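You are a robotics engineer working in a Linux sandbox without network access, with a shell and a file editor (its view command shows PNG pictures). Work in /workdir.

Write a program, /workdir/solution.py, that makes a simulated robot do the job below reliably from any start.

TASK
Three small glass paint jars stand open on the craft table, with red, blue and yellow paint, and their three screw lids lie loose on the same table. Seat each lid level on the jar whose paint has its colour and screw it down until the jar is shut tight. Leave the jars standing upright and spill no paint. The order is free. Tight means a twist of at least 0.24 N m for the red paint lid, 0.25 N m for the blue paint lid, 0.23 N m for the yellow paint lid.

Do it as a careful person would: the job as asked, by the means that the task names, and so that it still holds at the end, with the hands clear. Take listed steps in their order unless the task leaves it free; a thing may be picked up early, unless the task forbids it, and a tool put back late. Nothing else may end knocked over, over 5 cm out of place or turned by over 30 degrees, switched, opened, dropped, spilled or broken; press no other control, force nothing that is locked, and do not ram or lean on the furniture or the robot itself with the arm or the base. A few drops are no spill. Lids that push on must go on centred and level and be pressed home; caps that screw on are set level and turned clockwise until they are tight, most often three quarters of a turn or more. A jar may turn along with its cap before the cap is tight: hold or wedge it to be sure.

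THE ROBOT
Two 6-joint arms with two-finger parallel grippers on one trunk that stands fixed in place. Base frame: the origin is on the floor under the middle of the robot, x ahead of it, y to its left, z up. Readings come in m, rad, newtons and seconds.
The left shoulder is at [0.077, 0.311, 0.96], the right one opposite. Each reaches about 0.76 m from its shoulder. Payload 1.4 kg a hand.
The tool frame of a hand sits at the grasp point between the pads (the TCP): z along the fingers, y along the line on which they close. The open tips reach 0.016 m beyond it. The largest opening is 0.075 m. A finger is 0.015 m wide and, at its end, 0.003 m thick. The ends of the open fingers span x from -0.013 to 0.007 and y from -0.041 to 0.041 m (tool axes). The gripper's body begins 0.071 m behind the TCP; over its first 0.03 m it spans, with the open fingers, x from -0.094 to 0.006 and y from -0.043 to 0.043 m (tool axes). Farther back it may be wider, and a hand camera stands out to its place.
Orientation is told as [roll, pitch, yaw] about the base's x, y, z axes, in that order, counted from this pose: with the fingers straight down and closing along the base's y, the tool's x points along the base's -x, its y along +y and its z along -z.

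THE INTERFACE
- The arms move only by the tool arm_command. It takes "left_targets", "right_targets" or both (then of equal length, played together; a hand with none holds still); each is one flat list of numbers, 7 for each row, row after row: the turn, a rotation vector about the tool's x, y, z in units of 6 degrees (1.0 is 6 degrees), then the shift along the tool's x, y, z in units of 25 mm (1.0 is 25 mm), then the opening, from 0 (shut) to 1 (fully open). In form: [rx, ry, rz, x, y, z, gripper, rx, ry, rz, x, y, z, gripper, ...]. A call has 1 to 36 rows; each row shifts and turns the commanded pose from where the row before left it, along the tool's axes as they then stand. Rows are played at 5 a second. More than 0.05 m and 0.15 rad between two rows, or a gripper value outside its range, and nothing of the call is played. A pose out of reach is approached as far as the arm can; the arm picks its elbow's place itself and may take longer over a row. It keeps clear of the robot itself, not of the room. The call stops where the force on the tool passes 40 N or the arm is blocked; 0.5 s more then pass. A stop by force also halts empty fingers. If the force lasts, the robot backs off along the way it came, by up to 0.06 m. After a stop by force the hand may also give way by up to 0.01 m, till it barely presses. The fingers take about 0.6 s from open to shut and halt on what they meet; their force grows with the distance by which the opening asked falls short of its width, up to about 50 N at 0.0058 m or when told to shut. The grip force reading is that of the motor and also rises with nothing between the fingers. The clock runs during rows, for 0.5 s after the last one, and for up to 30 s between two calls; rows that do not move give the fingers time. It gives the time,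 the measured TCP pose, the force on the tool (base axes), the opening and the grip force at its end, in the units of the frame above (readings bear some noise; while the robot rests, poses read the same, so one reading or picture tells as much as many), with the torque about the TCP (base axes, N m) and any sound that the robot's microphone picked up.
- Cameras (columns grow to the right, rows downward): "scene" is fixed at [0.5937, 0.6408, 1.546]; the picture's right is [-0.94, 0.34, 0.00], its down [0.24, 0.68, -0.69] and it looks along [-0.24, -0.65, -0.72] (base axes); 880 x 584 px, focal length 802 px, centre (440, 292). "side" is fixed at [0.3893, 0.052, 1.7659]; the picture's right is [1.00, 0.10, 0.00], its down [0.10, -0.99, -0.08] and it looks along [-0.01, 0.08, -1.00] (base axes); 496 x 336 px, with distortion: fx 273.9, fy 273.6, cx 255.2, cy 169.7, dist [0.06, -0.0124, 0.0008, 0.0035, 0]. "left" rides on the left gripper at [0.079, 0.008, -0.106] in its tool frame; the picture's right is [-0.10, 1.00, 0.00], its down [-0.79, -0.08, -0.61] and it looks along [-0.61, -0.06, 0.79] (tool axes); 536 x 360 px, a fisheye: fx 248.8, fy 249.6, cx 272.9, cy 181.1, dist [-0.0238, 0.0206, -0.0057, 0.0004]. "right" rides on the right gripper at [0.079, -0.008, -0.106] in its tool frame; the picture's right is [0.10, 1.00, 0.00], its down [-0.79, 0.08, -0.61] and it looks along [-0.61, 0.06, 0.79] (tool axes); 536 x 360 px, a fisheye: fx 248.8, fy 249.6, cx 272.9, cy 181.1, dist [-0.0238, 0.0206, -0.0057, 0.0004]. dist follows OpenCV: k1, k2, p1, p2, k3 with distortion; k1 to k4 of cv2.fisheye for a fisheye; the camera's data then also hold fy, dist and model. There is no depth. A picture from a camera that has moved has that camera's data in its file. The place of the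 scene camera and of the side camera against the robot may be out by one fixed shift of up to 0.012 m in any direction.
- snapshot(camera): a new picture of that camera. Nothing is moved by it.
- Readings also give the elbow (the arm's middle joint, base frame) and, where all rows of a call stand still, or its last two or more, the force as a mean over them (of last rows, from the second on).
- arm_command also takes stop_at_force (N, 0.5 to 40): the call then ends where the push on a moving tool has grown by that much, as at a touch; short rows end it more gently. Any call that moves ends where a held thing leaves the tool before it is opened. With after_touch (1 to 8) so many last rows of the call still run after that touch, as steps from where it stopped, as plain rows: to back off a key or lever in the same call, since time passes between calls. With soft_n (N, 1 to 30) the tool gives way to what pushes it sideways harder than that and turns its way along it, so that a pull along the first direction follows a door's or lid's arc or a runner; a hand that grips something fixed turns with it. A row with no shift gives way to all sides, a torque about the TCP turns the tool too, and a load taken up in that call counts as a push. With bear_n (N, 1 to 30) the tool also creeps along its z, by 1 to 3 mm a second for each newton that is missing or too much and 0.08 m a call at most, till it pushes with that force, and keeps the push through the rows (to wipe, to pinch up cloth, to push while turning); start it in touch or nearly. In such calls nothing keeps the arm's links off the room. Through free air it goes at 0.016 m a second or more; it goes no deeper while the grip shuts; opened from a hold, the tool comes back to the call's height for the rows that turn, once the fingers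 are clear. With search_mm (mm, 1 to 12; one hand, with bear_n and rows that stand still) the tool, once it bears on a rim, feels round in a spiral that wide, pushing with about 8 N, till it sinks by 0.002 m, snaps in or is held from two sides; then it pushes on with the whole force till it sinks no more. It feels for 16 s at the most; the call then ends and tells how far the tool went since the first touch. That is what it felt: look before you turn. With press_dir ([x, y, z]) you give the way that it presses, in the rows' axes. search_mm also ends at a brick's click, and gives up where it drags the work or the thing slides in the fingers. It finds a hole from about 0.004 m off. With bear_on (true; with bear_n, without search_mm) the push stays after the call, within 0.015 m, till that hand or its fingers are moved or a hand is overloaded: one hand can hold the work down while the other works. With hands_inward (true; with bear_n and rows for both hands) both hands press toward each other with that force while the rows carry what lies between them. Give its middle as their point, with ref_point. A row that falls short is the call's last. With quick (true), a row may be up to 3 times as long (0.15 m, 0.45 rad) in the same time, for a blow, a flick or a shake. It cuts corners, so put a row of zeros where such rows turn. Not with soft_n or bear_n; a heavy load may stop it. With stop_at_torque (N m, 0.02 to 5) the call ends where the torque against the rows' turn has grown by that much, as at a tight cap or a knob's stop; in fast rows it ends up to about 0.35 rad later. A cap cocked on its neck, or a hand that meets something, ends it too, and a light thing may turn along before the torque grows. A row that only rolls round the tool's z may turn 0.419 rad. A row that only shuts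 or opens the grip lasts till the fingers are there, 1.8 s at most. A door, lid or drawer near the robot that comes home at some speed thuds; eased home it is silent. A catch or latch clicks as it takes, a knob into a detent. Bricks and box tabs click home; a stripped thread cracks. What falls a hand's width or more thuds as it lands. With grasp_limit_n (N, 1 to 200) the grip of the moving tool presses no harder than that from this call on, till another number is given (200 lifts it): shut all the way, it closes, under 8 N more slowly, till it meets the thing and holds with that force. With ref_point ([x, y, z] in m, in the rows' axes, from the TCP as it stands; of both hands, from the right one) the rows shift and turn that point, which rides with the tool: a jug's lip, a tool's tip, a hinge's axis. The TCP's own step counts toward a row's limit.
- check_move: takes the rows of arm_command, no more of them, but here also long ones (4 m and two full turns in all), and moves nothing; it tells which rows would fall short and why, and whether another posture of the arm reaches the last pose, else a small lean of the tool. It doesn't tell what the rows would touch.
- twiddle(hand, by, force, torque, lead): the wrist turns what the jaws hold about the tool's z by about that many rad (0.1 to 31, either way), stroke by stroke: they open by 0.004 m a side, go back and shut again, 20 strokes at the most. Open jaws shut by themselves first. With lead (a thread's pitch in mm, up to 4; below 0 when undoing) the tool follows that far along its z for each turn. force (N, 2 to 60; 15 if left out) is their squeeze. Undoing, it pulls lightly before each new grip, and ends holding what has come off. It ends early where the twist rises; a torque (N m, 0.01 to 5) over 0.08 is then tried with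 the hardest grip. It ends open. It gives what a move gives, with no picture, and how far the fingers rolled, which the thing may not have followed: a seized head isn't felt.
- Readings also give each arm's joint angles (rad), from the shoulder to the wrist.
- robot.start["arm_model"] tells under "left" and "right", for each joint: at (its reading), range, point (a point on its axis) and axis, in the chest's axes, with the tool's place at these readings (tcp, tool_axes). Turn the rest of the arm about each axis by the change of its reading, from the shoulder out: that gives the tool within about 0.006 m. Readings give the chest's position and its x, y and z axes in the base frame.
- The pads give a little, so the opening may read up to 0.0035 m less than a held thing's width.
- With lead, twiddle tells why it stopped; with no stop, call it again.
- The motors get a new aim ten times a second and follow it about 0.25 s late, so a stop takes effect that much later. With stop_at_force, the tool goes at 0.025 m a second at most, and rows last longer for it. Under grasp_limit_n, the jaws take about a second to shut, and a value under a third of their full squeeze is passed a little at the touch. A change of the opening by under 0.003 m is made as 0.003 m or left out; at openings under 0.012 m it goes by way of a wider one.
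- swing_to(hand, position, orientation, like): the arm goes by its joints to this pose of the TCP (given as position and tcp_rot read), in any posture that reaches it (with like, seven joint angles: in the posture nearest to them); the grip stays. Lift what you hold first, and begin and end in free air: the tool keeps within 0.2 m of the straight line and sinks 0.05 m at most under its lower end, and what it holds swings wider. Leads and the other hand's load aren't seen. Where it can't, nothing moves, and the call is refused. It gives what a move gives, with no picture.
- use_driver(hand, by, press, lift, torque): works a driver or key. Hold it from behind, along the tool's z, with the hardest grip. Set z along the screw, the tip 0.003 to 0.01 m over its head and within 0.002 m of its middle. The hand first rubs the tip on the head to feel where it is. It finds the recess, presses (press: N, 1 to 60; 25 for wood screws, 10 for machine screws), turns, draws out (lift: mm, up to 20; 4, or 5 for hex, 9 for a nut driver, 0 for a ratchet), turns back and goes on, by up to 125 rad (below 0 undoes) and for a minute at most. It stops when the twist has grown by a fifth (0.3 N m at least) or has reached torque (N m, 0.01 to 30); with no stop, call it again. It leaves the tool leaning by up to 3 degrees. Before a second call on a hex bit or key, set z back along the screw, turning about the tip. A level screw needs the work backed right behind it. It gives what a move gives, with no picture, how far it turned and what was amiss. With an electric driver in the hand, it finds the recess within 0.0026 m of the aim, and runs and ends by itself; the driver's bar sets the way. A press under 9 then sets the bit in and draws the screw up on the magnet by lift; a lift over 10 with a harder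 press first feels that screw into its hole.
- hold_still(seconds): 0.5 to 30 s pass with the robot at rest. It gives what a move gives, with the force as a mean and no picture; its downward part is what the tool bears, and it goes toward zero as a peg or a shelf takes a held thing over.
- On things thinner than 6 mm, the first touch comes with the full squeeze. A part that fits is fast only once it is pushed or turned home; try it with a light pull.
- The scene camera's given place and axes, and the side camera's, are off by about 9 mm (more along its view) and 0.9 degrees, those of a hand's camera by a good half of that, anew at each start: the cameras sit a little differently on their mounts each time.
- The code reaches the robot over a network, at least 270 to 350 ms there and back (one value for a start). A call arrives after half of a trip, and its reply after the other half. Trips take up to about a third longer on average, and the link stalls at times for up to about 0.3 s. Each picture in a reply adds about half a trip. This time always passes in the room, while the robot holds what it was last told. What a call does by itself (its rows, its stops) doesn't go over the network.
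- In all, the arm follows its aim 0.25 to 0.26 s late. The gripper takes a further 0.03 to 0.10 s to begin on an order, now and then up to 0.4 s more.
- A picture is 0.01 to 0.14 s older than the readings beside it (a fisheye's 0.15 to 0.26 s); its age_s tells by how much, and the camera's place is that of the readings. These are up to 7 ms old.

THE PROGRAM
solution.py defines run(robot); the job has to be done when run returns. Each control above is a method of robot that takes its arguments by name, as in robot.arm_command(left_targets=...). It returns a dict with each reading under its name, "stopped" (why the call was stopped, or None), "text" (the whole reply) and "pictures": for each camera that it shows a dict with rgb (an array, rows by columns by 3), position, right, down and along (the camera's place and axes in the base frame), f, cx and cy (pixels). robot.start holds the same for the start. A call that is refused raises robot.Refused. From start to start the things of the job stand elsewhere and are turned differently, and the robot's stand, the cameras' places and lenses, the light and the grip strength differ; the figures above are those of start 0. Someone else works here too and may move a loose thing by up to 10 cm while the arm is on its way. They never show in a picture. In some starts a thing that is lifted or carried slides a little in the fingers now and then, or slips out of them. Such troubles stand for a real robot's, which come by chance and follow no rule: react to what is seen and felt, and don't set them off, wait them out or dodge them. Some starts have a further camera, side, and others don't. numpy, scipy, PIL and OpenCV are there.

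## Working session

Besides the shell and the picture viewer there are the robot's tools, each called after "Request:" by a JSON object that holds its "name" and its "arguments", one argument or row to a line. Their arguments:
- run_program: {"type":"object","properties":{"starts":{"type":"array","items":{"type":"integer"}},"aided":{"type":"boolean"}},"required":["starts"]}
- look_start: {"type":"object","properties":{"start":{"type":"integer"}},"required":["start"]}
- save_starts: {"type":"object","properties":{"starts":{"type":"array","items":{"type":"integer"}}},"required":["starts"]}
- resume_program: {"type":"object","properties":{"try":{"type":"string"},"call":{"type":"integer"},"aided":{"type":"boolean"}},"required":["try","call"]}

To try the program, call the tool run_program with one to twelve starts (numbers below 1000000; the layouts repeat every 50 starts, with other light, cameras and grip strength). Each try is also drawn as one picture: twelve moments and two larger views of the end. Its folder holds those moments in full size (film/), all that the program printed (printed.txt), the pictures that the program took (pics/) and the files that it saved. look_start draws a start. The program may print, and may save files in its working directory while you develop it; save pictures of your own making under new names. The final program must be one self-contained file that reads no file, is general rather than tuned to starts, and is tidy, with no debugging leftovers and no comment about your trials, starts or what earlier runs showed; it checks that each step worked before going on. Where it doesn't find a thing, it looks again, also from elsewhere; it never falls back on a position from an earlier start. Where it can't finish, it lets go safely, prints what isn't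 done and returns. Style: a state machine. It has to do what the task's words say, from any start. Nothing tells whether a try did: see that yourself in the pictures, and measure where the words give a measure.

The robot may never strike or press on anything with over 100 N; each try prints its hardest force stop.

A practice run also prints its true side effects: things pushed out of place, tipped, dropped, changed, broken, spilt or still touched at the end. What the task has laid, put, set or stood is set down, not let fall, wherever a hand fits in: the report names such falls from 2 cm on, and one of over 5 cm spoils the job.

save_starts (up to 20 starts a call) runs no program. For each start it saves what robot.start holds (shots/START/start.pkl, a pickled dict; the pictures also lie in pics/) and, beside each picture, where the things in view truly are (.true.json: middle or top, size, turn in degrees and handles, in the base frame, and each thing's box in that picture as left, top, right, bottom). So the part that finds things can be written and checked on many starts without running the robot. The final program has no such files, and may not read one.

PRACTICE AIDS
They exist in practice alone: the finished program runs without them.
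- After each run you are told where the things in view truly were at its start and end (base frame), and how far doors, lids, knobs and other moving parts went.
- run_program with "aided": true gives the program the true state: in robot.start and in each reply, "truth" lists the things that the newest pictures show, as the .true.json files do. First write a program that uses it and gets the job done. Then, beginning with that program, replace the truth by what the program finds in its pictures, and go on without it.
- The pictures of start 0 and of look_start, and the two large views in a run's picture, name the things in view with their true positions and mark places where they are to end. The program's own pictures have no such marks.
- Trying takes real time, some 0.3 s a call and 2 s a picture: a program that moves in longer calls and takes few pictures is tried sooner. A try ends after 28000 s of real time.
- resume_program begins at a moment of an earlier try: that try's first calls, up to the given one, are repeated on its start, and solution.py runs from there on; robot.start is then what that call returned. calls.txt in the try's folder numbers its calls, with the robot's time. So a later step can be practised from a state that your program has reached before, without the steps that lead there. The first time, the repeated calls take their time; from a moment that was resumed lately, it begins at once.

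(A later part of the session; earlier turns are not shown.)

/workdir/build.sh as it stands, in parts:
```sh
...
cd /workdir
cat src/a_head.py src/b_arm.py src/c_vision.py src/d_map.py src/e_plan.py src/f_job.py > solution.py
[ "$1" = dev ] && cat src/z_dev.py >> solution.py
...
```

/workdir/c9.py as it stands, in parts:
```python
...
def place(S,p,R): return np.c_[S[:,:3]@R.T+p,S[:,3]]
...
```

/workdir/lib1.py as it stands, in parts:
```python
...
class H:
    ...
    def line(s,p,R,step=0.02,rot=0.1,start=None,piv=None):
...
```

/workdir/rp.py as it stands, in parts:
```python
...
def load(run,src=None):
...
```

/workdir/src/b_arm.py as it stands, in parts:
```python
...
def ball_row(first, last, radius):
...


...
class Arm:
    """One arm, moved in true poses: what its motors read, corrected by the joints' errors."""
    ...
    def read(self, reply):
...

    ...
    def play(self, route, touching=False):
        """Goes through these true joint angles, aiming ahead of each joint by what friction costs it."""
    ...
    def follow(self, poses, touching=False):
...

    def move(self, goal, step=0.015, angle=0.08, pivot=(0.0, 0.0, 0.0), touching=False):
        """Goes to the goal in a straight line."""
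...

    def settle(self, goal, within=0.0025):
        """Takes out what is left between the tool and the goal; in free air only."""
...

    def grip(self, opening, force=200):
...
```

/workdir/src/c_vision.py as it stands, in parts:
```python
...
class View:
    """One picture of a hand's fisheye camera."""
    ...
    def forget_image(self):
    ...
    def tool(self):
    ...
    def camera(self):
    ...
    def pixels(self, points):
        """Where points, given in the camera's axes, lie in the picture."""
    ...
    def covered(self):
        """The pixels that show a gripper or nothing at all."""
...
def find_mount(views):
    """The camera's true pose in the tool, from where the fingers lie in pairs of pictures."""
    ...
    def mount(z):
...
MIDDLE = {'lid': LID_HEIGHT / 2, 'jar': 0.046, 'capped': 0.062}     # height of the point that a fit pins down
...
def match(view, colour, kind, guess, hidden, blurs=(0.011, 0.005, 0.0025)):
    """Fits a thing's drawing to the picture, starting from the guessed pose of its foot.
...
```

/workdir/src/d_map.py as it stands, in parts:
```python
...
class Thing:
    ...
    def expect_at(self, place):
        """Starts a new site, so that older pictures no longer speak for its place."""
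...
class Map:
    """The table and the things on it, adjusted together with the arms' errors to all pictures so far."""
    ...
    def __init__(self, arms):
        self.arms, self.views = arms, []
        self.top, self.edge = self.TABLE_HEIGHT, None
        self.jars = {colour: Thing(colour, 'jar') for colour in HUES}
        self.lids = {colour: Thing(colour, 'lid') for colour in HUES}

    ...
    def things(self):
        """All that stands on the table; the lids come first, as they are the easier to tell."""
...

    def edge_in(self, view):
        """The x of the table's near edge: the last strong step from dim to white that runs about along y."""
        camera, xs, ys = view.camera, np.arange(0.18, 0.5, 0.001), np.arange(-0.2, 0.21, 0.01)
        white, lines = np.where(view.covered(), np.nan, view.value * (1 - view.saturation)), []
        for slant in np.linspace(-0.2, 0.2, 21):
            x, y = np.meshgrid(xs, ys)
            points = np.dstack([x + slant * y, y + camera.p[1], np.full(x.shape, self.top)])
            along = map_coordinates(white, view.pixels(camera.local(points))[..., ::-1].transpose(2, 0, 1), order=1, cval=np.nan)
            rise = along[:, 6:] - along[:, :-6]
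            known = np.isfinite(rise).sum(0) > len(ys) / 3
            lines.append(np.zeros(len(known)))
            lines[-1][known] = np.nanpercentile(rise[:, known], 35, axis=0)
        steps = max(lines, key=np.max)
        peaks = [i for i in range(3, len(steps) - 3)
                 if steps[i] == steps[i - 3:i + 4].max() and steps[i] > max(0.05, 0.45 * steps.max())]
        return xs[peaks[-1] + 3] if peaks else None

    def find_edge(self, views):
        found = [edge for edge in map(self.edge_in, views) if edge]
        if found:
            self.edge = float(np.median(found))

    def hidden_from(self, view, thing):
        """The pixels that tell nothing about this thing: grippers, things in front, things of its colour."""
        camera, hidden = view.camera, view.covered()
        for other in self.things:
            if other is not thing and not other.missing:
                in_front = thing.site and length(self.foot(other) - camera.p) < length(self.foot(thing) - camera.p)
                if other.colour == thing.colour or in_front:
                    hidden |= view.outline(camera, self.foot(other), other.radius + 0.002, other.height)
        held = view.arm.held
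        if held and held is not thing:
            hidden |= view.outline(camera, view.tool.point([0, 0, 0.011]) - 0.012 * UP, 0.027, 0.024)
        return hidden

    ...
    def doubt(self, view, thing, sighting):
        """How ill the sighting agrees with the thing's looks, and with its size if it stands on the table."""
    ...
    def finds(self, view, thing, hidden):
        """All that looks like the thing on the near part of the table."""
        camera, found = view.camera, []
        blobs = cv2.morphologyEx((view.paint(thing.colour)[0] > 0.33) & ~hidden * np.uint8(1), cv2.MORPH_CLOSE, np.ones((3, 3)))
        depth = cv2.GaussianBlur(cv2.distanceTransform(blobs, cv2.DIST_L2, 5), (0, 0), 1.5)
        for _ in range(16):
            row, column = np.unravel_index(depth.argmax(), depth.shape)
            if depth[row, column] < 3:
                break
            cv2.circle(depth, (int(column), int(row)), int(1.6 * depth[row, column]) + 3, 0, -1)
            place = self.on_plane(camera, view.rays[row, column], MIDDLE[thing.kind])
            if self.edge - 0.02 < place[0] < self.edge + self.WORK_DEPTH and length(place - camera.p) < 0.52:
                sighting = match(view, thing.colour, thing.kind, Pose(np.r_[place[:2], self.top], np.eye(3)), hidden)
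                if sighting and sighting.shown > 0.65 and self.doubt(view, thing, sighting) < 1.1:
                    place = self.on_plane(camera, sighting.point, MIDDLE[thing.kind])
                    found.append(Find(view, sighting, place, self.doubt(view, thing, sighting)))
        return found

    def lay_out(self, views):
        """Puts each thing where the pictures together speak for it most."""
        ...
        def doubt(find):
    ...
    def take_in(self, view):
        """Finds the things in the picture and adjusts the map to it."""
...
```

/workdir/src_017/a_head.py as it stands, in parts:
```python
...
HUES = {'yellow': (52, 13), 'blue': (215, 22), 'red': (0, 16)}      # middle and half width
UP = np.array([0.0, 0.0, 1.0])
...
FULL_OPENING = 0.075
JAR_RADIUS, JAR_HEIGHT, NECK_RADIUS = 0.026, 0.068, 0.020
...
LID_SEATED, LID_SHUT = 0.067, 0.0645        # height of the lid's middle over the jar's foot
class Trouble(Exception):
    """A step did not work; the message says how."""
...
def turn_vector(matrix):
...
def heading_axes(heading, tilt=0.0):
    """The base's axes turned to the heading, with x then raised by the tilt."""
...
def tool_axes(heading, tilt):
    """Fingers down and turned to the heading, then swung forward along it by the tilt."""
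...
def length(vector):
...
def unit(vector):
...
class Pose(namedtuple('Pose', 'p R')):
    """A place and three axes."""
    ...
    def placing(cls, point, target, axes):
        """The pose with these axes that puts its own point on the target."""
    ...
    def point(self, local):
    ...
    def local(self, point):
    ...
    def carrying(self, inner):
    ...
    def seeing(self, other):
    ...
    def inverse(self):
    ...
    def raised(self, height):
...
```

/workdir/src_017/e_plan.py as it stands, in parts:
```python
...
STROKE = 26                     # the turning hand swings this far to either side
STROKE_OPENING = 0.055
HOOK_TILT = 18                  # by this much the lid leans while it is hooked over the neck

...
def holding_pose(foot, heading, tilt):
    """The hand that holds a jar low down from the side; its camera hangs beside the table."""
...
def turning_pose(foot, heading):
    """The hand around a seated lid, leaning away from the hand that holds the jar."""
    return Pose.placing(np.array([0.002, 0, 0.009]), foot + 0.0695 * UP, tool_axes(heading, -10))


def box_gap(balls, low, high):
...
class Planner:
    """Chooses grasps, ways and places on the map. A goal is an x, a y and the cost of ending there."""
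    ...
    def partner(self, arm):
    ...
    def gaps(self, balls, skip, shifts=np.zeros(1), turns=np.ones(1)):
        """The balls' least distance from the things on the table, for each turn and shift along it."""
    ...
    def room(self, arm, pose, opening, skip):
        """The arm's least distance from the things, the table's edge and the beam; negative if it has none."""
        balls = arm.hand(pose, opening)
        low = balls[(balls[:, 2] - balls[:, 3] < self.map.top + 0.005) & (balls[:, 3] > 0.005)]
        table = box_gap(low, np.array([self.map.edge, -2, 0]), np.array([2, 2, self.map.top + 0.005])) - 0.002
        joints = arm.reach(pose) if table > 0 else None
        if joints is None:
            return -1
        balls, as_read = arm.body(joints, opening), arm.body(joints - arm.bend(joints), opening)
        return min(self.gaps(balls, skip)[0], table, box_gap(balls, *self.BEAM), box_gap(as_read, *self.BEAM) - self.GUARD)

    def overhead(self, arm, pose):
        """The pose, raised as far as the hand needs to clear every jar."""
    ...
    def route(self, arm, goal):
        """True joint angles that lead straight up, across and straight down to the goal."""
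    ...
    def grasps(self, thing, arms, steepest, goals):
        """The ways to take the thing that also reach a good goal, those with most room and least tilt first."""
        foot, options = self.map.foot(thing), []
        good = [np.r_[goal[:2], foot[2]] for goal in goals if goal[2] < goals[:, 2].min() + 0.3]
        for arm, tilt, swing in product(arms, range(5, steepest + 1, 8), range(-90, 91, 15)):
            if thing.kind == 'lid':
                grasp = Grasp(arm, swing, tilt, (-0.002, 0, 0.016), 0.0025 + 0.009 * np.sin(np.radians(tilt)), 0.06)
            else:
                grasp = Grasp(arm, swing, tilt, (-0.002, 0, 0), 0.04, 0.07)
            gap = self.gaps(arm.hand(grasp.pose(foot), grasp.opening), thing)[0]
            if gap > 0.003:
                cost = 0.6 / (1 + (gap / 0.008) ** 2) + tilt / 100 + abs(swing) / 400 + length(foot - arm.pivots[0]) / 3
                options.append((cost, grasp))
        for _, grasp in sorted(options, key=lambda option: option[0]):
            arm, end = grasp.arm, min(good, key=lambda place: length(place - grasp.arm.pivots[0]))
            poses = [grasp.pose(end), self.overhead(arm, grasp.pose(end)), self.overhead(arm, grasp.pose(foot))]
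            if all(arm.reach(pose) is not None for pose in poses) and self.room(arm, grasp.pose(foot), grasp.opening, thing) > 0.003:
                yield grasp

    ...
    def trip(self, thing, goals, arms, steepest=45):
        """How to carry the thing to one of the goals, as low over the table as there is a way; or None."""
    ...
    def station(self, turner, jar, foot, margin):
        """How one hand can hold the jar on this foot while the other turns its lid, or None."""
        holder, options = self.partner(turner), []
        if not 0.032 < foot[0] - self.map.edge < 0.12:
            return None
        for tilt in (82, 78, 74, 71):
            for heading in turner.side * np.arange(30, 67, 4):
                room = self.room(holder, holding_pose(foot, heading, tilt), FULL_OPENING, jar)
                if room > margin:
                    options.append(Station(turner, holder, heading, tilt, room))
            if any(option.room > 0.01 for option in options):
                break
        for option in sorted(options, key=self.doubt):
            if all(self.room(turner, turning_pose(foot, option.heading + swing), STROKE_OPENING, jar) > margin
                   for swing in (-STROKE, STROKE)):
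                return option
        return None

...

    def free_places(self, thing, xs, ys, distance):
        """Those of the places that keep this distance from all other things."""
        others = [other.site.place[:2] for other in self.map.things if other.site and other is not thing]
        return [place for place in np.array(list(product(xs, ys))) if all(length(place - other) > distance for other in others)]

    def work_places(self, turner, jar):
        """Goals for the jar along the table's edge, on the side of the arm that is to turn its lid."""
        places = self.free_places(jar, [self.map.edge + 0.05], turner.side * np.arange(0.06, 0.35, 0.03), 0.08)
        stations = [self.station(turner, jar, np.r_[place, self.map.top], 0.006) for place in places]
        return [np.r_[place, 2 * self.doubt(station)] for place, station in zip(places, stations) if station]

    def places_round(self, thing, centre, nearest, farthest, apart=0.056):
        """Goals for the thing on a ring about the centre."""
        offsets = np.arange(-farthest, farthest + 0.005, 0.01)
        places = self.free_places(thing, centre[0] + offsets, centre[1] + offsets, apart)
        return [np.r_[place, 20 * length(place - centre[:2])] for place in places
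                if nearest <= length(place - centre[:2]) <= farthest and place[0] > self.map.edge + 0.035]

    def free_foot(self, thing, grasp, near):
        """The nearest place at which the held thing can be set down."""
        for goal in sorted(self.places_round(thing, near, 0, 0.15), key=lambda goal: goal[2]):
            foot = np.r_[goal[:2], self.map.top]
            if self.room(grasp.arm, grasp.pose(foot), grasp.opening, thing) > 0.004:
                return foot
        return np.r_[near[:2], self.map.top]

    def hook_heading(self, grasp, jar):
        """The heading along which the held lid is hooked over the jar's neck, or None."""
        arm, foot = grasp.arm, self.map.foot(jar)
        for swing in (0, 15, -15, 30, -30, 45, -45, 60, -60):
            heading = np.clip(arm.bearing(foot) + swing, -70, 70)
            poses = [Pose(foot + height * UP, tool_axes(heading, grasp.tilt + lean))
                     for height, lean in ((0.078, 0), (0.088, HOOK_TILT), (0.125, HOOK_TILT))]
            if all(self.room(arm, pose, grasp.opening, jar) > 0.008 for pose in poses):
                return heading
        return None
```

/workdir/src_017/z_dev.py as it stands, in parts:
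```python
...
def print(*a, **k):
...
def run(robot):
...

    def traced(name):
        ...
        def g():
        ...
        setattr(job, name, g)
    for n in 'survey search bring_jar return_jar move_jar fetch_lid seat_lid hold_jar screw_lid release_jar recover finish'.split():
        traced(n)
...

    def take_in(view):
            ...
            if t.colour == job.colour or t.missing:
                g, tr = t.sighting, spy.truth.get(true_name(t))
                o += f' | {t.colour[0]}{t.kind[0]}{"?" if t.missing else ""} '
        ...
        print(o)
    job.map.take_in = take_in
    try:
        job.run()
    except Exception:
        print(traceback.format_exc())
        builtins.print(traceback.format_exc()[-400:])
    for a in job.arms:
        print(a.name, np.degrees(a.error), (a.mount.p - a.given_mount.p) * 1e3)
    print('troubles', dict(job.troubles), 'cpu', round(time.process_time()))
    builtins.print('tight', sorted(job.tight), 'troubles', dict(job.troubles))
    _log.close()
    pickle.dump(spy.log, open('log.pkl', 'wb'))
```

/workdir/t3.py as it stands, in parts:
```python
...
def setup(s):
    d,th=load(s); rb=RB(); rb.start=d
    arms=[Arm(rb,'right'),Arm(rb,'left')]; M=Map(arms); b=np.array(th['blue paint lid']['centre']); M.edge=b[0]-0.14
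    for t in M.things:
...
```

```bash
cd /workdir; python3 - <<'E'
def sub(path, old, new):
    s=open(path).read(); assert s.count(old)==1,(path,old[:60],s.count(old)); open(path,'w').write(s.replace(old,new))
D='src/d_map.py'
s=open(D).read()
a=s.index("    def edge_in(self, view):"); b=s.index("    def hidden_from(")
s=s[:a]+'''    def edge_in(self, view):
        """Two points on the table's near edge: the last strong step from dim to white that runs about along y."""
        camera, (x, y) = view.camera, np.meshgrid(np.arange(0.18, 0.5, 0.001), np.arange(-0.2, 0.21, 0.01))
        white, lines = np.where(view.covered(), np.nan, view.value * (1 - view.saturation)), {}
        for slant in np.linspace(-0.2, 0.2, 41):
            points = np.dstack([x + slant * y, y + camera.p[1], np.full(x.shape, self.top)])
            along = map_coordinates(white, view.pixels(camera.local(points))[..., ::-1].transpose(2, 0, 1), order=1, cval=np.nan)
            rise = along[:, 6:] - along[:, :-6]
            known = np.isfinite(rise).sum(0) > len(y) / 3
            lines[slant] = np.zeros(len(known))
            lines[slant][known] = np.nanpercentile(rise[:, known], 35, axis=0)
        slant, steps = max(lines.items(), key=lambda line: line[1].max())
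        peaks = [i for i in range(3, len(steps) - 3)
                 if steps[i] == steps[i - 3:i + 4].max() and steps[i] > max(0.05, 0.45 * steps.max())]
        return [(x[0, i + 3] + slant * aside, camera.p[1] + aside) for i in peaks[-1:] for aside in (-0.1, 0.1)]

    def find_edge(self, views):
        points = np.array([point for view in views for point in self.edge_in(view)])
        if len(points):
            self.slant, self.edge = np.polyfit(points[:, 1], points[:, 0], 1)

    def depth(self, places):
        """How far the places lie beyond the table's near edge."""
        return places[..., 0] - self.edge - self.slant * places[..., 1]

'''+s[b:]
open(D,'w').write(s)
sub(D,"""        self.top, self.edge = self.TABLE_HEIGHT, None
""","""        self.top = self.TABLE_HEIGHT
        self.edge = self.slant = None               # the near edge's x in front of the robot, and its slope along y
""")
sub(D,"if self.edge - 0.02 < place[0] < self.edge + self.WORK_DEPTH and length","if 0 < self.depth(place) < self.WORK_DEPTH and length")
sub(D,"""        depth = cv2.GaussianBlur(cv2.distanceTransform(blobs, cv2.DIST_L2, 5), (0, 0), 1.5)
        for _ in range(16):
            row, column = np.unravel_index(depth.argmax(), depth.shape)
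            if depth[row, column] < 3:
                break
            cv2.circle(depth, (int(column), int(row)), int(1.6 * depth[row, column]) + 3, 0, -1)
""","""        inward = cv2.GaussianBlur(cv2.distanceTransform(blobs, cv2.DIST_L2, 5), (0, 0), 1.5)
        for _ in range(16):
            row, column = np.unravel_index(inward.argmax(), inward.shape)
            if inward[row, column] < 3:
                break
            cv2.circle(inward, (int(column), int(row)), int(1.6 * inward[row, column]) + 3, 0, -1)
""")
P='src/e_plan.py'
sub(P,"STROKE_OPENING = 0.055\nHOOK_TILT = 18 ","STROKE_OPENING = 0.057\nHOOK_TILT = 22 ")
sub(P,"np.array([0.002, 0, 0.009]), foot + 0.0695 * UP","np.array([0.003, 0, 0.009]), foot + 0.071 * UP")
sub(P,"""        table = box_gap(low, np.array([self.map.edge, -2, 0]), np.array([2, 2, self.map.top + 0.005])) - 0.002
""","""        low[:, 0] = self.map.depth(low)
        table = box_gap(low, np.array([0, -2, 0]), np.array([2, 2, self.map.top + 0.005])) - 0.002
""")
sub(P,"""            gap = self.gaps(arm.hand(grasp.pose(foot), grasp.opening), thing)[0]
            if gap > 0.003:
                cost = 0.6 / (1 + (gap / 0.008) ** 2) + tilt / 100 + abs(swing) / 400 + length(foot - arm.pivots[0]) / 3
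                options.append((cost, grasp))
""","""            gap = self.gaps(arm.hand(grasp.pose(foot), grasp.opening), thing)[0]
            if gap > 0.003:
                sight = ball_row(grasp.pose(foot).raised(0.03).point(arm.mount.p), foot + MIDDLE[thing.kind] * UP, 0.01)
                cost = 0.6 / (1 + (gap / 0.008) ** 2) + 0.25 * (self.gaps(sight, thing)[0] < 0)
                options.append((cost + tilt / 100 + abs(swing) / 400 + length(foot - arm.pivots[0]) / 3, grasp))
""")
sub(P,'those with most room and least tilt first','those with most room and best view first')
sub(P,"if not 0.032 < foot[0] - self.map.edge < 0.12:","if not 0.032 < self.map.depth(foot) < 0.12:")
sub(P,"""    def free_places(self, thing, xs, ys, distance):
        \"\"\"Those of the places that keep this distance from all other things.\"\"\"
        others = [other.site.place[:2] for other in self.map.things if other.site and other is not thing]
        return [place for place in np.array(list(product(xs, ys))) if all(length(place - other) > distance for other in others)]
""","""    def free_places(self, thing, places, distance):
        \"\"\"Those of the places that keep this distance from all other things.\"\"\"
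        others = [other.site.place[:2] for other in self.map.things if other.site and other is not thing]
        return [place for place in places if all(length(place - other) > distance for other in others)]
""")
sub(P,"""        places = self.free_places(jar, [self.map.edge + 0.05], turner.side * np.arange(0.06, 0.35, 0.03), 0.08)
""","""        ys = turner.side * np.arange(0.06, 0.35, 0.03)
        places = self.free_places(jar, np.c_[self.map.edge + self.map.slant * ys + 0.05, ys], 0.08)
""")
sub(P,"""        places = self.free_places(thing, centre[0] + offsets, centre[1] + offsets, apart)
        return [np.r_[place, 20 * length(place - centre[:2])] for place in places
                if nearest <= length(place - centre[:2]) <= farthest and place[0] > self.map.edge + 0.035]
""","""        places = self.free_places(thing, centre[:2] + list(product(offsets, repeat=2)), apart)
        return [np.r_[place, 20 * length(place - centre[:2])] for place in places
                if nearest <= length(place - centre[:2]) <= farthest and self.map.depth(place) > 0.035]
""")
sub(P,"self.places_round(thing, near, 0, 0.15), key","self.places_round(thing, near, 0, 0.15, apart=0.08), key")
sub(P,"((0.078, 0), (0.088, HOOK_TILT), (0.125, HOOK_TILT))","((0.074, 0), (0.084, HOOK_TILT), (0.12, HOOK_TILT))")
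E
cat > src/f_job.py <<'E'
# ----------------------------------------------------------------------------------------- the job

class Job:
    """The state machine. Each state does one step, checks it and returns the next state."""

    # Poses of the left hand as x, y, z, heading and tilt; the right hand's are their mirror images.
    # Those that it looks from count x from the table's edge.
    PARK = (0.25, 0.42, 1.02, 0, 0)
    SURVEY = [(0.02, 0.10, 1.00, 0, 0), (0.09, 0.15, 0.95, -35, 15), (0.10, 0.12, 0.95, 25, -10), (0.14, 0.10, 0.95, 0, 30)]
    SEARCH = [(0.12, 0.28, 0.98, 0, 10), (0.17, 0.12, 0.98, -20, 10), (0.06, 0.04, 0.98, -30, 0), (0.22, 0.25, 0.95, 30, 10)]

    # The way of the lid's near inner edge, as its advance on the neck's near side, its rise over the rim
    # and the lid's lean: down behind the neck, up against it, level, and home.
    HOOK = [(-0.0055, -0.0025, HOOK_TILT), (0.004, -0.0035, HOOK_TILT), (0.004, -0.004, HOOK_TILT / 2),
            (0.0035, -0.005, 0), (0.003, -0.012, 0)]
    LID_EDGE = np.array([-0.0205, 0, 0])        # that edge, from the middle of the lid's foot

    PATIENCE = 8                    # troubles with one colour before it is given up
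    TIGHT = 0.42                    # N m; well over what any of the lids asks for
    SQUEEZE = 21                    # N; the pads then slip on a shut lid before anything is strained
    LEAST_TURN = 180                # a lid that binds sooner sits askew

    def __init__(self, robot):
        self.robot = robot
        self.arms = [Arm(robot, 'right'), Arm(robot, 'left')]
        self.map = Map(self.arms)
        self.plan = Planner(self.map)
        self.homes, self.turners, self.tight = {}, {}, set()
        self.turned, self.troubles = Counter(), Counter()
        self.colour = self.trip = self.in_hand = self.station = None
        self.edge_views = []

    @property
    def jar(self):
        return self.map.jars[self.colour]

    @property
    def lid(self):
        return self.map.lids[self.colour]

    def run(self):
        state = self.survey
        while state:
            try:
                state = state()
            except (Trouble, self.robot.Refused) as trouble:
                print(f'{state.__name__}: {trouble}')
                self.troubles[self.colour] += 1
                state = self.recover if sum(self.troubles.values()) < 5 * self.PATIENCE else self.report

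    # ---- small steps

    def go(self, arm, goal):
        arm.play(self.plan.route(arm, goal))

    def visit(self, arm, x, y, z, heading, tilt):
        goal = Pose(np.array([x, arm.side * y, z]), tool_axes(arm.side * heading, tilt))
        if length(arm.pose.p - goal.p) > 0.04 or length(turn_vector(arm.pose.seeing(goal).R)) > 0.2:
            self.go(arm, goal)

    def look_out(self, arm, depth, *pose):
        self.visit(arm, np.clip(self.map.edge or 0.28, 0.26, 0.38) + depth, *pose)

    def make_way_for(self, arm):
        self.visit(self.plan.partner(arm), *self.PARK)

    def picture(self, arm):
        return View(self.robot.snapshot(camera=arm.name)['pictures'][arm.name], arm)

    def look(self, arm):
        if self.map.views[-1] not in self.edge_views:
            self.map.views[-1].forget_image()
        self.map.take_in(self.picture(arm))

    def look_at(self, thing, arm):
        """Where the thing's foot is seen; anything that has been moved spoils the plan."""
        before = {other: self.map.foot(other) for other in self.map.things if other.site}
        self.look(arm)
        for other, foot in before.items():
            if length(self.map.foot(other) - foot) > (0.012 if other is thing else 0.025):
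                raise Trouble(f'{other} is no longer where it was')
        if thing.seen is not None:
            return thing.seen
        if thing.kind == 'lid' and not thing.missing:
            return self.map.foot(thing)         # a jar stands in the line of sight
        thing.missing = True
        raise Trouble(f'{thing} cannot be made out')

    @staticmethod
    def holds(arm, thing):
        return abs(arm.width - (2 * thing.radius - 0.0013)) < 0.003

    def check_hold(self, arm):
        if not self.holds(arm, arm.held):
            raise Trouble(f'{arm.held} is not in the fingers')

    def pick_up(self, thing):
        """Takes the thing as the trip says, looking at it on the way down."""
        grasp, foot = self.trip.grasp, self.map.foot(thing)
        arm = grasp.arm
        self.make_way_for(arm)
        arm.opening = grasp.opening
        self.go(arm, self.plan.overhead(arm, grasp.pose(foot)))
        foot = self.look_at(thing, arm)
        arm.move(grasp.pose(foot).raised(0.03 if thing.kind == 'lid' else 0.045))
        if thing.kind == 'lid':
            foot = self.look_at(thing, arm)
        arm.move(grasp.pose(foot), step=0.008)
        if length(arm.pose.p - grasp.pose(foot).p) > 0.009:
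            raise Trouble(f'the fingers did not get down round {thing}')
        arm.settle(grasp.pose(foot))
        arm.grip(0)
        self.in_hand = arm.pose.seeing(Pose(foot, heading_axes(grasp.heading(foot))))
        self.in_hand.p[1] = 0
        arm.held, thing.on_table = thing, False
        self.check_hold(arm)

    def carry(self):
        """Carries the held thing along the trip's path, feeling after each stretch that it is still there."""
        grasp, lift, path = self.trip
        arm = grasp.arm
        arm.move(arm.pose.raised(lift), step=0.005)
        for first in range(0, len(path), 7):
            self.check_hold(arm)
            arm.follow([self.hand_at(place + lift * UP, grasp.heading(place)) for place in path[first:first + 7]])
        self.check_hold(arm)

    def hand_at(self, foot, heading):
        """The tool's pose that has the held thing upright on this foot."""
        return Pose(foot, heading_axes(heading)).carrying(self.in_hand.inverse())

    def put_down(self, foot):
        grasp = self.trip.grasp
        grasp.arm.move(self.hand_at(foot - 0.002 * UP, grasp.heading(foot)), step=0.004, touching=True)
        self.let_go(grasp.arm, grasp.opening)

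    def let_go(self, arm, opening):
        """Opens the fingers, if anything is between them, and draws the hand straight up."""
        if arm.held:
            arm.held.expect_at(arm.pose.point(self.in_hand.p))
            arm.held.on_table, arm.held = True, None
        if 0.01 < arm.width < opening - 0.003:
            arm.grip(opening)
        arm.move(self.plan.overhead(arm, arm.pose))

    def check_lid(self, arm):
        """Corrects the held lid's place in the hand by the newest picture; it must not have slid far."""
        view, middle = self.map.views[-1], arm.mount.local(self.in_hand.point(MIDDLE['lid'] * UP))
        sighting = match(view, self.colour, 'lid', view.tool.carrying(self.in_hand), self.map.hidden_from(view, self.lid))
        if not sighting:
            raise Trouble(f'{self.lid} does not show between the fingers')
        slide = arm.mount.R @ (length(middle) * unit(sighting.point) - middle) * [1, 0, 1]
        self.in_hand = Pose(self.in_hand.p + slide, self.in_hand.R)
        if length(slide) > 0.004:
            raise Trouble(f'{self.lid} has slid in the fingers')

    def take_lid(self, foot, swing, squeeze):
        """Brings the turning hand round the seated lid and grips it."""
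        turner, start = self.station.turner, turning_pose(foot, self.station.heading + swing)
        turner.move(start, angle=0.12, pivot=start.local(foot))
        turner.settle(start)
        turner.grip(0, squeeze)
        if turner.width < 2 * NECK_RADIUS:
            self.jar.kind, self.lid.on_table, self.lid.missing = 'jar', True, True
            self.jar.expect_at(foot)
        if not self.holds(turner, self.lid):
            raise Trouble(f'{self.lid} is not in the fingers')

    def swing_lid(self, foot, first, last):
        turner, goal = self.station.turner, turning_pose(foot - 0.0007 * UP, self.station.heading + last)
        turner.move(goal, pivot=goal.local(foot), touching=True)
        self.turned[self.colour] += first - last

    def stroke(self, foot, swing, squeeze, twists):
        """Turns the lid on, in short steps once it resists. Tells whether it has got firm."""
        turner, firm = self.station.turner, False
        self.take_lid(foot, swing, squeeze)
        while swing > -STROKE and not firm:
            resists = twists and twists[-1] > min(twists) + 0.1
            last = max(swing - (6 if resists else STROKE), -STROKE)
            self.swing_lid(foot, swing, last)
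            twists.append(turner.twist)
            swing, firm = last, turner.twist > np.clip(min(twists), 0.05, 0.15) + self.TIGHT
        turner.grip(STROKE_OPENING)
        return firm

    # ---- the states

    def survey(self):
        """Finds the table's edge, each camera's mount from its fingers, and then the things."""
        views = []
        for arm in self.arms:
            self.make_way_for(arm)
            for opening, pose in zip((FULL_OPENING, FULL_OPENING, 0.03, 0.03), self.SURVEY):
                arm.opening = opening
                self.look_out(arm, *pose)
                views.append(self.picture(arm))
                if self.map.edge is None:
                    self.map.find_edge(views[-1:])
            arm.mount = find_mount(views[-4:])
        if self.map.edge is None:
            raise Trouble("the table's edge is not in view")
        self.edge_views = views[::4]
        self.map.find_edge(self.edge_views)
        self.map.lay_out(views)
        return self.choose

    def choose(self):
        """Picks the colour to work on and the step that it needs next."""
        if not self.edge_views:
            return self.survey if self.troubles[None] < 3 else self.finish
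        self.map.find_edge(self.edge_views)
        if self.wanted():
            return self.search
        colours = [colour for colour in HUES if not self.is_done(colour) and self.troubles[colour] < self.PATIENCE]
        if not colours:
            return self.finish
        self.colour = min(colours, key=lambda colour: (self.troubles[colour] // 3, colour != self.colour))
        if self.colour in self.tight:
            return self.return_jar
        turner = self.turners.get(self.colour)
        self.station = turner and self.plan.station(turner, self.jar, self.map.foot(self.jar), 0.003)
        if not self.station:
            return self.bring_jar
        return self.fetch_lid if self.lid.on_table else self.hold_jar

    def wanted(self):
        return [thing for thing in self.map.things if thing.missing and self.troubles[thing.colour] < self.PATIENCE]

    def is_done(self, colour):
        jar = self.map.jars[colour]
        if colour not in self.tight or jar.missing:
            return False
        return colour not in self.homes or length(self.map.foot(jar) - self.homes[colour]) < 0.04

    def search(self):
        """Looks for what is missing: from near its last place, then from all over the table."""
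        site = self.wanted()[0].site
        near = site.place - [self.map.edge + 0.05, 0, 0] if site else np.zeros(3)
        for arm in sorted(self.arms, key=lambda arm: -arm.side * near[1]):
            self.make_way_for(arm)
            arm.opening = FULL_OPENING
            for pose in sorted(self.SEARCH + self.SURVEY[:2], key=lambda pose: np.hypot(pose[0] - near[0], arm.side * pose[1] - near[1])):
                self.look_out(arm, *pose)
                self.look(arm)
                if not self.wanted():
                    return self.choose
        for thing in self.wanted():
            print(f'search: {thing} cannot be found')
            self.troubles[thing.colour] += 3
        return self.choose

    def bring_jar(self):
        """Stands the jar by the table's edge, where one hand can hold it from the side."""
        jar, foot = self.jar, self.map.foot(self.jar)
        wanted = self.map.foot(self.lid) if self.lid.on_table else foot
        for turner in sorted(self.arms, key=lambda arm: length(arm.pivots[0] - wanted)):
            self.turners[self.colour] = turner
            goals, here = self.plan.work_places(turner, jar), self.plan.station(turner, jar, foot, 0.008)
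            if here and all(2 * self.plan.doubt(here) < goal[2] + 0.15 for goal in goals):
                return self.choose
            self.trip = self.plan.trip(jar, goals, self.arms)
            if self.trip:
                return self.move_jar
        raise Trouble(f'there is no way to bring {jar} to the edge')

    def return_jar(self):
        self.trip = self.plan.trip(self.jar, self.plan.places_round(self.jar, self.homes[self.colour], 0, 0.03), self.arms)
        if not self.trip:
            raise Trouble(f'there is no way to take {self.jar} back')
        return self.move_jar

    def move_jar(self):
        self.pick_up(self.jar)
        self.homes.setdefault(self.colour, self.map.foot(self.jar))
        self.carry()
        self.put_down(self.trip.path[-1])
        self.look_at(self.jar, self.trip.grasp.arm)
        return self.choose

    def fetch_lid(self):
        """Carries the lid to the jar's side. One that is hard to reach is set down nearer and taken anew."""
        lid, turner = self.lid, self.station.turner
        goals = self.plan.places_round(lid, self.map.foot(self.jar), 0.06, 0.12)
        self.trip = self.plan.trip(lid, goals, [turner], steepest=21)
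        if self.trip and self.plan.hook_heading(self.trip.grasp, self.jar) is not None:
            self.pick_up(lid)
            self.carry()
            return self.seat_lid
        handy = np.array([self.map.edge + 0.12, turner.side * 0.1, self.map.top])
        self.trip = self.plan.trip(lid, self.plan.places_round(lid, handy, 0, 0.1, apart=0.09), self.arms)
        if not self.trip or length(self.trip.path[-1] - self.map.foot(lid)) < 0.02:
            raise Trouble(f'there is no way to take {lid}')
        self.pick_up(lid)
        self.carry()
        self.put_down(self.trip.path[-1])
        self.look_at(lid, self.trip.grasp.arm)
        return self.choose

    def seat_lid(self):
        """Hooks the leaning lid's near edge behind the neck, levels the lid and presses it down."""
        arm, jar, lid = self.trip.grasp.arm, self.jar, self.lid
        heading = self.plan.hook_heading(self.trip.grasp, jar)
        if heading is None:
            raise Trouble(f'there is no room to bring {lid} over its jar')
        ahead, foot = heading_axes(heading)[:, 0], self.map.foot(jar)

        def hand(advance, rise, lean):
            edge = foot + (advance - NECK_RADIUS) * ahead + (JAR_HEIGHT + rise) * UP
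            return Pose.placing(self.LID_EDGE, edge, heading_axes(heading, lean)).carrying(self.in_hand.inverse())

        arm.move(self.plan.overhead(arm, arm.pose))
        self.check_hold(arm)
        arm.move(hand(-0.03, 0.033, HOOK_TILT))
        arm.move(hand(-0.017, 0.016, HOOK_TILT), step=0.006)
        self.check_hold(arm)
        foot = self.look_at(jar, arm)
        self.check_lid(arm)
        pivot = self.in_hand.point(self.LID_EDGE)
        for advance, rise, lean in self.HOOK:
            goal = hand(advance, rise, lean)
            arm.move(goal, step=0.004, angle=0.04, pivot=pivot, touching=advance > 0)
            off = arm.pose.point(pivot) - goal.point(pivot)
            if off @ ahead > 0.005 or off[2] > 0.0075 or not self.holds(arm, lid):
                arm.move(hand(-0.003, 0.02, lean), step=0.006, pivot=pivot)
                raise Trouble(f'{lid} does not go over the neck')
        arm.held, jar.kind, self.turned[self.colour] = None, 'capped', 0
        jar.expect_at(arm.pose.point(self.in_hand.p))
        self.let_go(arm, self.trip.grasp.opening)
        arm.move(arm.pose.raised(0.02))
        self.look_at(jar, arm)
        return self.choose

    def hold_jar(self):
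        """Lowers the other hand round the jar till its fingertips graze the table, and grips."""
        _, holder, heading, tilt, _ = self.station
        self.make_way_for(holder)
        holder.opening = FULL_OPENING
        self.go(holder, holding_pose(self.map.foot(self.jar), heading, tilt).raised(0.078))
        goal = holding_pose(self.look_at(self.jar, holder), heading, tilt)
        for height in (0.045, 0.004):
            holder.move(goal.raised(height), step=0.008)
            if length(holder.pose.p - goal.raised(height).p) > 0.009:
                raise Trouble(f'the hand did not get down round {self.jar}')
        holder.move(goal.raised(-0.0055), step=0.004, touching=True)
        holder.grip(0)
        if not self.holds(holder, self.jar):
            raise Trouble(f'{self.jar} is not in the fingers')
        return self.screw_lid

    def screw_lid(self):
        """Turns the lid clockwise, stroke by stroke, until two strokes in a row meet a firm twist."""
        turner, heading = self.station.turner, self.station.heading
        turner.opening = STROKE_OPENING
        self.go(turner, turning_pose(self.map.foot(self.jar), heading).raised(0.04))
        foot = self.look_at(self.jar, turner)
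        turner.move(turning_pose(foot, heading), step=0.008)
        twists, firm = [], 0
        for count in range(12):
            sunk = min(self.turned[self.colour] / 270, 1) * (LID_SEATED - LID_SHUT)
            squeeze = self.SQUEEZE + 5 * max(count - 7, 0)
            firm = firm + 1 if self.stroke(foot - sunk * UP, 10 if firm else STROKE, squeeze, twists) else 0
            if firm == 2 and self.turned[self.colour] < self.LEAST_TURN:
                return self.turn_back
            if firm == 2:
                self.tight.add(self.colour)
                return self.release_jar
        raise Trouble(f'{self.lid} does not get tight')

    def turn_back(self):
        """Undoes a lid that binds too soon, till it has dropped into its thread's start."""
        while self.turned[self.colour] > -2 * STROKE:
            self.take_lid(self.map.foot(self.jar), -STROKE, 2 * self.SQUEEZE)
            self.swing_lid(self.map.foot(self.jar), -STROKE, STROKE)
            self.station.turner.grip(STROKE_OPENING)
        self.turned[self.colour] = 0
        raise Trouble(f'{self.lid} binds too soon')

    def release_jar(self):
        turner, holder = self.station[:2]
        self.let_go(turner, STROKE_OPENING)
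        self.make_way_for(holder)
        holder.grip(FULL_OPENING)
        holder.move(holder.pose.raised(0.083), step=0.01)
        self.look_at(self.jar, holder)
        return self.choose

    def recover(self):
        """Sets down what is held, and takes both hands up and away."""
        for arm in sorted(self.arms, key=lambda arm: -arm.pose.p[2]):
            if arm.held and self.holds(arm, arm.held):
                foot = np.r_[arm.pose.point(self.in_hand.p)[:2], self.map.top]
                if arm.held.kind == 'lid':
                    foot = self.plan.free_foot(arm.held, self.trip.grasp, foot)
                    self.go(arm, self.hand_at(foot + 0.007 * UP, self.trip.grasp.heading(foot)))
                self.put_down(foot)
            elif arm.held:
                arm.held.missing = True
            self.let_go(arm, min(arm.width + 0.018, FULL_OPENING) if arm.opening == 0 else 0)
            if self.plan.partner(arm).pose.p[2] < self.map.top + 0.05:
                self.visit(arm, *self.PARK)
        return self.choose

    def finish(self):
        for arm in self.arms:
            self.visit(arm, *self.PARK)
        return self.report

    def report(self):
        for colour, jar in self.map.jars.items():
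            if colour not in self.tight:
                print(f'Not done: {jar} is not shut tight.')
            elif not self.is_done(colour):
                print(f'Not done: {jar} is shut tight, but was not seen back in its place.')
            else:
                print(f'Done: {jar} is shut tight.')


def run(robot):
    Job(robot).run()
E
python3 - <<'E'
s=open('/workdir/src/z_dev.py').read()
s=s.replace("g, tr = t.sighting, spy","g, tr = view.sightings.get(t, (0, None))[1], spy")
s=s.replace("screw_lid release_jar","screw_lid turn_back release_jar")
s=s.replace("""    for a in job.arms:
        print(a.name, np.degrees(a.error), (a.mount.p - a.given_mount.p) * 1e3)""","""    for a in job.arms:
        print(a.name, np.degrees(a.error), a.mount and (a.mount.p - a.given_mount.p) * 1e3)""")
s=s.replace("""    job.map.take_in = take_in
""","""    job.map.take_in = take_in
    stroke, check_lid = job.stroke, job.check_lid

    def dev_stroke(foot, swing, squeeze, twists):
        n = len(twists)
        firm = stroke(foot, swing, squeeze, twists)
        tr = {t['name']: t for t in spy.last.get('truth', [])}
        l, j = tr.get(f'{job.colour} paint lid'), tr.get(f'{job.colour} paint jar')
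        print(f'   stroke#{len(spy.log) - 1} turned {job.turned[job.colour]} {twists[n:]} {firm}', l and (l['yaw'], l['tilt'], l['centre'][2]), j and (j['yaw'], j['tilt']))
        return firm

    def dev_check_lid(arm):
        p = job.in_hand.p.copy()
        try:
            check_lid(arm)
        finally:
            print('   slide', (job.in_hand.p - p) * 1e3)
    job.stroke, job.check_lid = dev_stroke, dev_check_lid
""")
s=s.replace("""    builtins.print('tight', sorted(job.tight), 'troubles', dict(job.troubles))""","""    builtins.print('tight', len(job.tight), 'troubles', dict(job.troubles))""")
open('/workdir/src/z_dev.py','w').write(s)
s=open('/workdir/t3.py').read()
s=s.replace("M.edge=b[0]-0.14","M.edge=b[0]-0.14; M.slant=0\n    for a in arms: a.mount=Pose(np.array([0.079,a.side*0.008,-0.106]),np.eye(3))")
open('/workdir/t3.py','w').write(s)
E
./build.sh dev; (python3 t3.py $(seq 0 19) > v/a.log 2>&1 &); python3 t3.py $(seq 20 39) > v/b.log 2>&1; sleep 20; cat v/a.log v/b.log | grep -c .; cat v/a.log v/b.log | grep "NONE\|!!!\|hook N\|Error\|lift0.0[28]"
```

```text
1473 solution.py
120
30 b l W8 jar[l s0 t21 lift0.022 n26] at [0.37 0.18] hd (50, 82, 0.015) lid[l s60 t13 lift0.007 n10] hook -21.1 back[l s0 t13 lift0.007 n26] 0.000 2.6s
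```

```bash
cd /workdir; cat > r7.py <<'E'
from rp import *
m,f=load('017_start1','solution.py')
a,b=m.Arm(f,'right'),m.Arm(f,'left')
foot=np.array([0.32,-0.3,0.76])
for tilt in (82,78,74,71):
    H=b.hand(m.holding_pose(foot,-50,tilt).raised(-0.0055),0.051); o=f'tilt {tilt} low {((H[:,2]-H[:,3])[H[:,3]<0.0036].min()-0.76)*1e3:.1f}: '
    for sw in (0,20,26,35):
        T=a.hand(m.turning_pose(foot,-50+sw),m.STROKE_OPENING)
        o+=f'{(np.linalg.norm(T[:,None,:3]-H[None,:,:3],axis=2)-T[:,None,3]-H[None,:,3]).min()*1e3:5.1f} '
    print(o)
E
python3 r7.py
```

```text
tilt 82 low -0.3:  22.1  13.9  12.3  11.0 
tilt 78 low -0.4:  18.4  10.4   8.9   8.1 
tilt 74 low -0.4:  14.8   7.0   5.8   4.7 
tilt 71 low -0.4:  12.1   4.6   3.7   1.7 
```

Request:
{"name": "run_program", "arguments": {
  "starts": [2,10,11,12,4,5],
  "aided": true
}}

```text
start 2: the program ran to its end; ended at 890 s after 487 calls; force stops 24, the hardest at 43 N; side effects: paint red/cap is still touched; picture: runs/019_start2/film.png
truly, at the start (base frame, m): red paint jar middle [0.515, 0.202, 0.794], turned 137.0 degrees; blue paint jar middle [0.474, 0.033, 0.794], turned 91.0 degrees; yellow paint jar middle [0.407, -0.115, 0.794], turned -173.0 degrees; yellow paint lid middle [0.46, -0.21, 0.767], turned -90.0 degrees; blue paint lid middle [0.41, 0.02, 0.767], turned -90.0 degrees; red paint lid middle [0.42, 0.17, 0.767], turned -90.0 degrees; small paper ring middle [0.691, -0.067, 0.781], its own corners [[0.697, -0.095, 0.762], [0.684, -0.093, 0.76], [0.689, -0.039, 0.76], [0.702, -0.04, 0.762]], 34% lying open
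truly, at the end (base frame, m): red paint jar middle [0.395, 0.202, 0.795], turned 131.0 degrees; blue paint jar middle [0.312, 0.241, 0.794], turned 114.0 degrees; yellow paint jar middle [0.395, -0.122, 0.794], turned -162.0 degrees; red paint lid middle [0.397, 0.201, 0.828], turned -88.0 degrees; blue paint lid middle [0.374, 0.293, 0.767], turned -52.0 degrees; yellow paint lid middle [0.395, -0.122, 0.824], turned 26.0 degrees; yellow paper sheet middle [0.748, 0.163, 0.76], its own corners [[0.66, 0.267, 0.76], [0.644, 0.078, 0.76], [0.833, 0.06, 0.76], [0.854, 0.246, 0.76]], 100% lying open; steel ruler middle [0.758, 0.111, 0.76], turned 177.0 degrees; long paper strip middle [0.72, 0.395, 0.76], its own corners [[0.623, 0.362, 0.76], [0.82, 0.373, 0.76], [0.818, 0.427, 0.76], [0.62, 0.417, 0.76]], 100% lying open; small paper ring middle [0.691, -0.067, 0.781], its own corners [[0.697, -0.095, 0.762], [0.684, -0.093, 0.76], [0.689, -0.039, 0.76], [0.702, -0.04, 0.762]], 34% lying open; paper beak middle [0.585, -0.465, 0.761], its own corners [[0.574, -0.451, 0.761], [0.581, -0.482, 0.761], [0.596, -0.479, 0.761], [0.589, -0.448, 0.761]], 100% lying open; paper tail middle [0.59, -0.55, 0.761], its own corners [[0.581, -0.521, 0.761], [0.577, -0.569, 0.762], [0.583, -0.572, 0.762], [0.618, -0.538, 0.761]], 100% lying open; short paper strip middle [0.72, 0.485, 0.76], its own corners [[0.64, 0.462, 0.76], [0.798, 0.453, 0.76], [0.8, 0.508, 0.76], [0.643, 0.516, 0.76]], 100% lying open; large paper ring middle [0.744, -0.07, 0.786], its own corners [[0.749, -0.099, 0.762], [0.736, -0.098, 0.76], [0.742, -0.041, 0.76], [0.756, -0.043, 0.762]], 33% lying open
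truly, parts that move: stapler top turns from -9 (shut) to -140 (open) degrees: -8.9 at the start, -8.9 to -8.9 on the way, -8.9 at the end
tight 1 troubles {'blue': 8, 'red': 32}

start 10: the program ran to its end; ended at 974 s after 493 calls; force stops 0; side effects: none; picture: runs/019_start10/film.png
truly, at the start (base frame, m): red paint jar middle [0.623, 0.107, 0.794], turned 32.0 degrees; blue paint jar middle [0.618, -0.122, 0.794], turned -140.0 degrees; yellow paint jar middle [0.51, -0.11, 0.794], turned 123.0 degrees; red paint lid middle [0.52, 0.12, 0.767], turned -90.0 degrees; blue paint lid middle [0.51, -0.03, 0.767], turned -90.0 degrees; yellow paint lid middle [0.56, -0.26, 0.767], turned -90.0 degrees
truly, at the end (base frame, m): red paint jar middle [0.626, 0.106, 0.794], turned 32.0 degrees; blue paint jar middle [0.419, -0.332, 0.794], turned -164.0 degrees; yellow paint jar middle [0.515, -0.103, 0.794], turned 130.0 degrees; blue paint lid middle [0.419, -0.332, 0.824], turned -22.0 degrees
truly, parts that move: stapler top turns from -9 (shut) to -140 (open) degrees: -8.9 at the start, -8.9 to -8.9 on the way, -8.9 at the end; staple magazine turns from -7 (shut) to 2 (open) degrees: -6.6 at the start, -6.6 to -6.6 on the way, -6.6 at the end
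tight 3 troubles {'yellow': 4, 'blue': 8, 'red': 6}

start 11: the program ran to its end; ended at 824 s after 408 calls; force stops 0; side effects: none; picture: runs/019_start11/film.png
truly, at the start (base frame, m): red paint jar middle [0.523, 0.099, 0.794], turned 135.0 degrees; blue paint jar middle [0.606, -0.013, 0.794], turned 26.0 degrees; yellow paint jar middle [0.483, -0.199, 0.794], turned -10.0 degrees; blue paint lid middle [0.51, 0.02, 0.767], turned -90.0 degrees; yellow paint lid middle [0.56, -0.21, 0.767], turned -90.0 degrees; red paint lid middle [0.52, 0.17, 0.767], turned -90.0 degrees
truly, at the end (base frame, m): red paint jar middle [0.412, 0.222, 0.794], turned 160.0 degrees; blue paint jar middle [0.427, 0.075, 0.794], turned 42.0 degrees; yellow paint jar middle [0.414, -0.218, 0.794], turned -10.0 degrees; red paint lid middle [0.412, 0.222, 0.827], turned -119.0 degrees; yellow paint lid middle [0.394, -0.299, 0.782], turned -62.0 degrees; blue paint lid middle [0.427, 0.075, 0.827], turned -44.0 degrees
truly, parts that move: stapler top turns from -9 (shut) to -140 (open) degrees: -8.9 at the start, -8.9 to -8.9 on the way, -8.9 at the end; staple magazine turns from -7 (shut) to 2 (open) degrees: -6.6 at the start, -6.6 to -6.6 on the way, -6.6 at the end
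tight 0 troubles {'yellow': 10, 'blue': 10, 'red': 8}

start 12: the program ran to its end; ended at 576 s after 300 calls; force stops 0; side effects: none; picture: runs/019_start12/film.png
truly, at the start (base frame, m): red paint jar middle [0.62, 0.147, 0.794], turned 169.0 degrees; blue paint jar middle [0.59, 0.001, 0.794], turned -122.0 degrees; yellow paint jar middle [0.581, -0.136, 0.794], turned 29.0 degrees; blue paint lid middle [0.51, 0.02, 0.767], turned -90.0 degrees; red paint lid middle [0.52, 0.17, 0.767], turned -90.0 degrees; yellow paint lid middle [0.56, -0.21, 0.767], turned -90.0 degrees
truly, at the end (base frame, m): red paint jar middle [0.619, 0.147, 0.794], turned 167.0 degrees; blue paint jar middle [0.597, 0.013, 0.794], turned -125.0 degrees; yellow paint jar middle [0.588, -0.141, 0.794], turned 31.0 degrees
truly, parts that move: stapler top turns from -9 (shut) to -140 (open) degrees: -8.9 at the start, -8.9 to -8.9 on the way, -8.9 at the end
tight 2 troubles {'yellow': 1, 'red': 8}

start 4: the program ran to its end; ended at 829 s after 439 calls; force stops 0; side effects: none; picture: runs/019_start4/film.png
truly, at the start (base frame, m): red paint jar middle [0.498, 0.172, 0.794], turned 124.0 degrees; blue paint jar middle [0.484, -0.123, 0.794], turned 47.0 degrees; yellow paint jar middle [0.319, -0.113, 0.794], turned 55.0 degrees; yellow paint lid middle [0.46, -0.21, 0.767], turned -90.0 degrees; blue paint lid middle [0.41, 0.02, 0.767], turned -90.0 degrees; red paint lid middle [0.42, 0.17, 0.767], turned -90.0 degrees; small paper ring middle [0.691, -0.067, 0.781], its own corners [[0.697, -0.095, 0.762], [0.684, -0.093, 0.76], [0.689, -0.039, 0.76], [0.702, -0.04, 0.762]], 34% lying open
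truly, at the end (base frame, m): red paint jar middle [0.309, 0.336, 0.794], turned 144.0 degrees; blue paint jar middle [0.325, 0.12, 0.794], turned 85.0 degrees; yellow paint jar middle [0.323, -0.117, 0.794], turned 54.0 degrees; red paint lid middle [0.331, 0.432, 0.782], turned -141.0 degrees; blue paint lid middle [0.325, 0.12, 0.824], turned 64.0 degrees; yellow paint lid middle [0.323, -0.117, 0.824], turned 97.0 degrees; paper beak middle [0.585, -0.465, 0.761], its own corners [[0.574, -0.451, 0.761], [0.581, -0.482, 0.761], [0.596, -0.479, 0.761], [0.589, -0.448, 0.761]], 100% lying open; paper tail middle [0.59, -0.55, 0.761], its own corners [[0.581, -0.521, 0.761], [0.577, -0.569, 0.762], [0.583, -0.572, 0.762], [0.618, -0.538, 0.761]], 100% lying open
truly, parts that move: stapler top turns from -9 (shut) to -140 (open) degrees: -8.9 at the start, -8.9 to -8.9 on the way, -8.9 at the end
tight 1 troubles {'blue': 8, 'red': 8}

start 5: the program ran to its end; ended at 742 s after 387 calls; force stops 0; side effects: none; picture: runs/019_start5/film.png
truly, at the start (base frame, m): red paint jar middle [0.506, 0.176, 0.794], turned 99.0 degrees; blue paint jar middle [0.455, -0.135, 0.794], turned -93.0 degrees; yellow paint jar middle [0.385, -0.19, 0.794], turned -1.0 degrees; yellow paint lid middle [0.46, -0.21, 0.767], turned -90.0 degrees; blue paint lid middle [0.41, 0.02, 0.767], turned -90.0 degrees; red paint lid middle [0.42, 0.17, 0.767], turned -90.0 degrees
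truly, at the end (base frame, m): red paint jar middle [0.322, 0.325, 0.794], turned 121.0 degrees; blue paint jar middle [0.455, -0.131, 0.794], turned -91.0 degrees; yellow paint jar middle [0.384, -0.186, 0.794], turned 0.0 degrees; red paint lid middle [0.322, 0.325, 0.827], turned -64.0 degrees; yellow paint lid middle [0.384, -0.186, 0.824], turned 82.0 degrees; blue paint lid middle [0.455, -0.131, 0.824], turned 35.0 degrees; paper beak middle [0.585, -0.465, 0.761], its own corners [[0.574, -0.451, 0.761], [0.581, -0.482, 0.761], [0.596, -0.479, 0.761], [0.589, -0.448, 0.761]], 100% lying open
truly, parts that move: stapler top turns from -9 (shut) to -140 (open) degrees: -8.9 at the start, -8.9 to -8.9 on the way, -8.9 at the end
tight 2 troubles {'blue': 4, 'red': 8}
```

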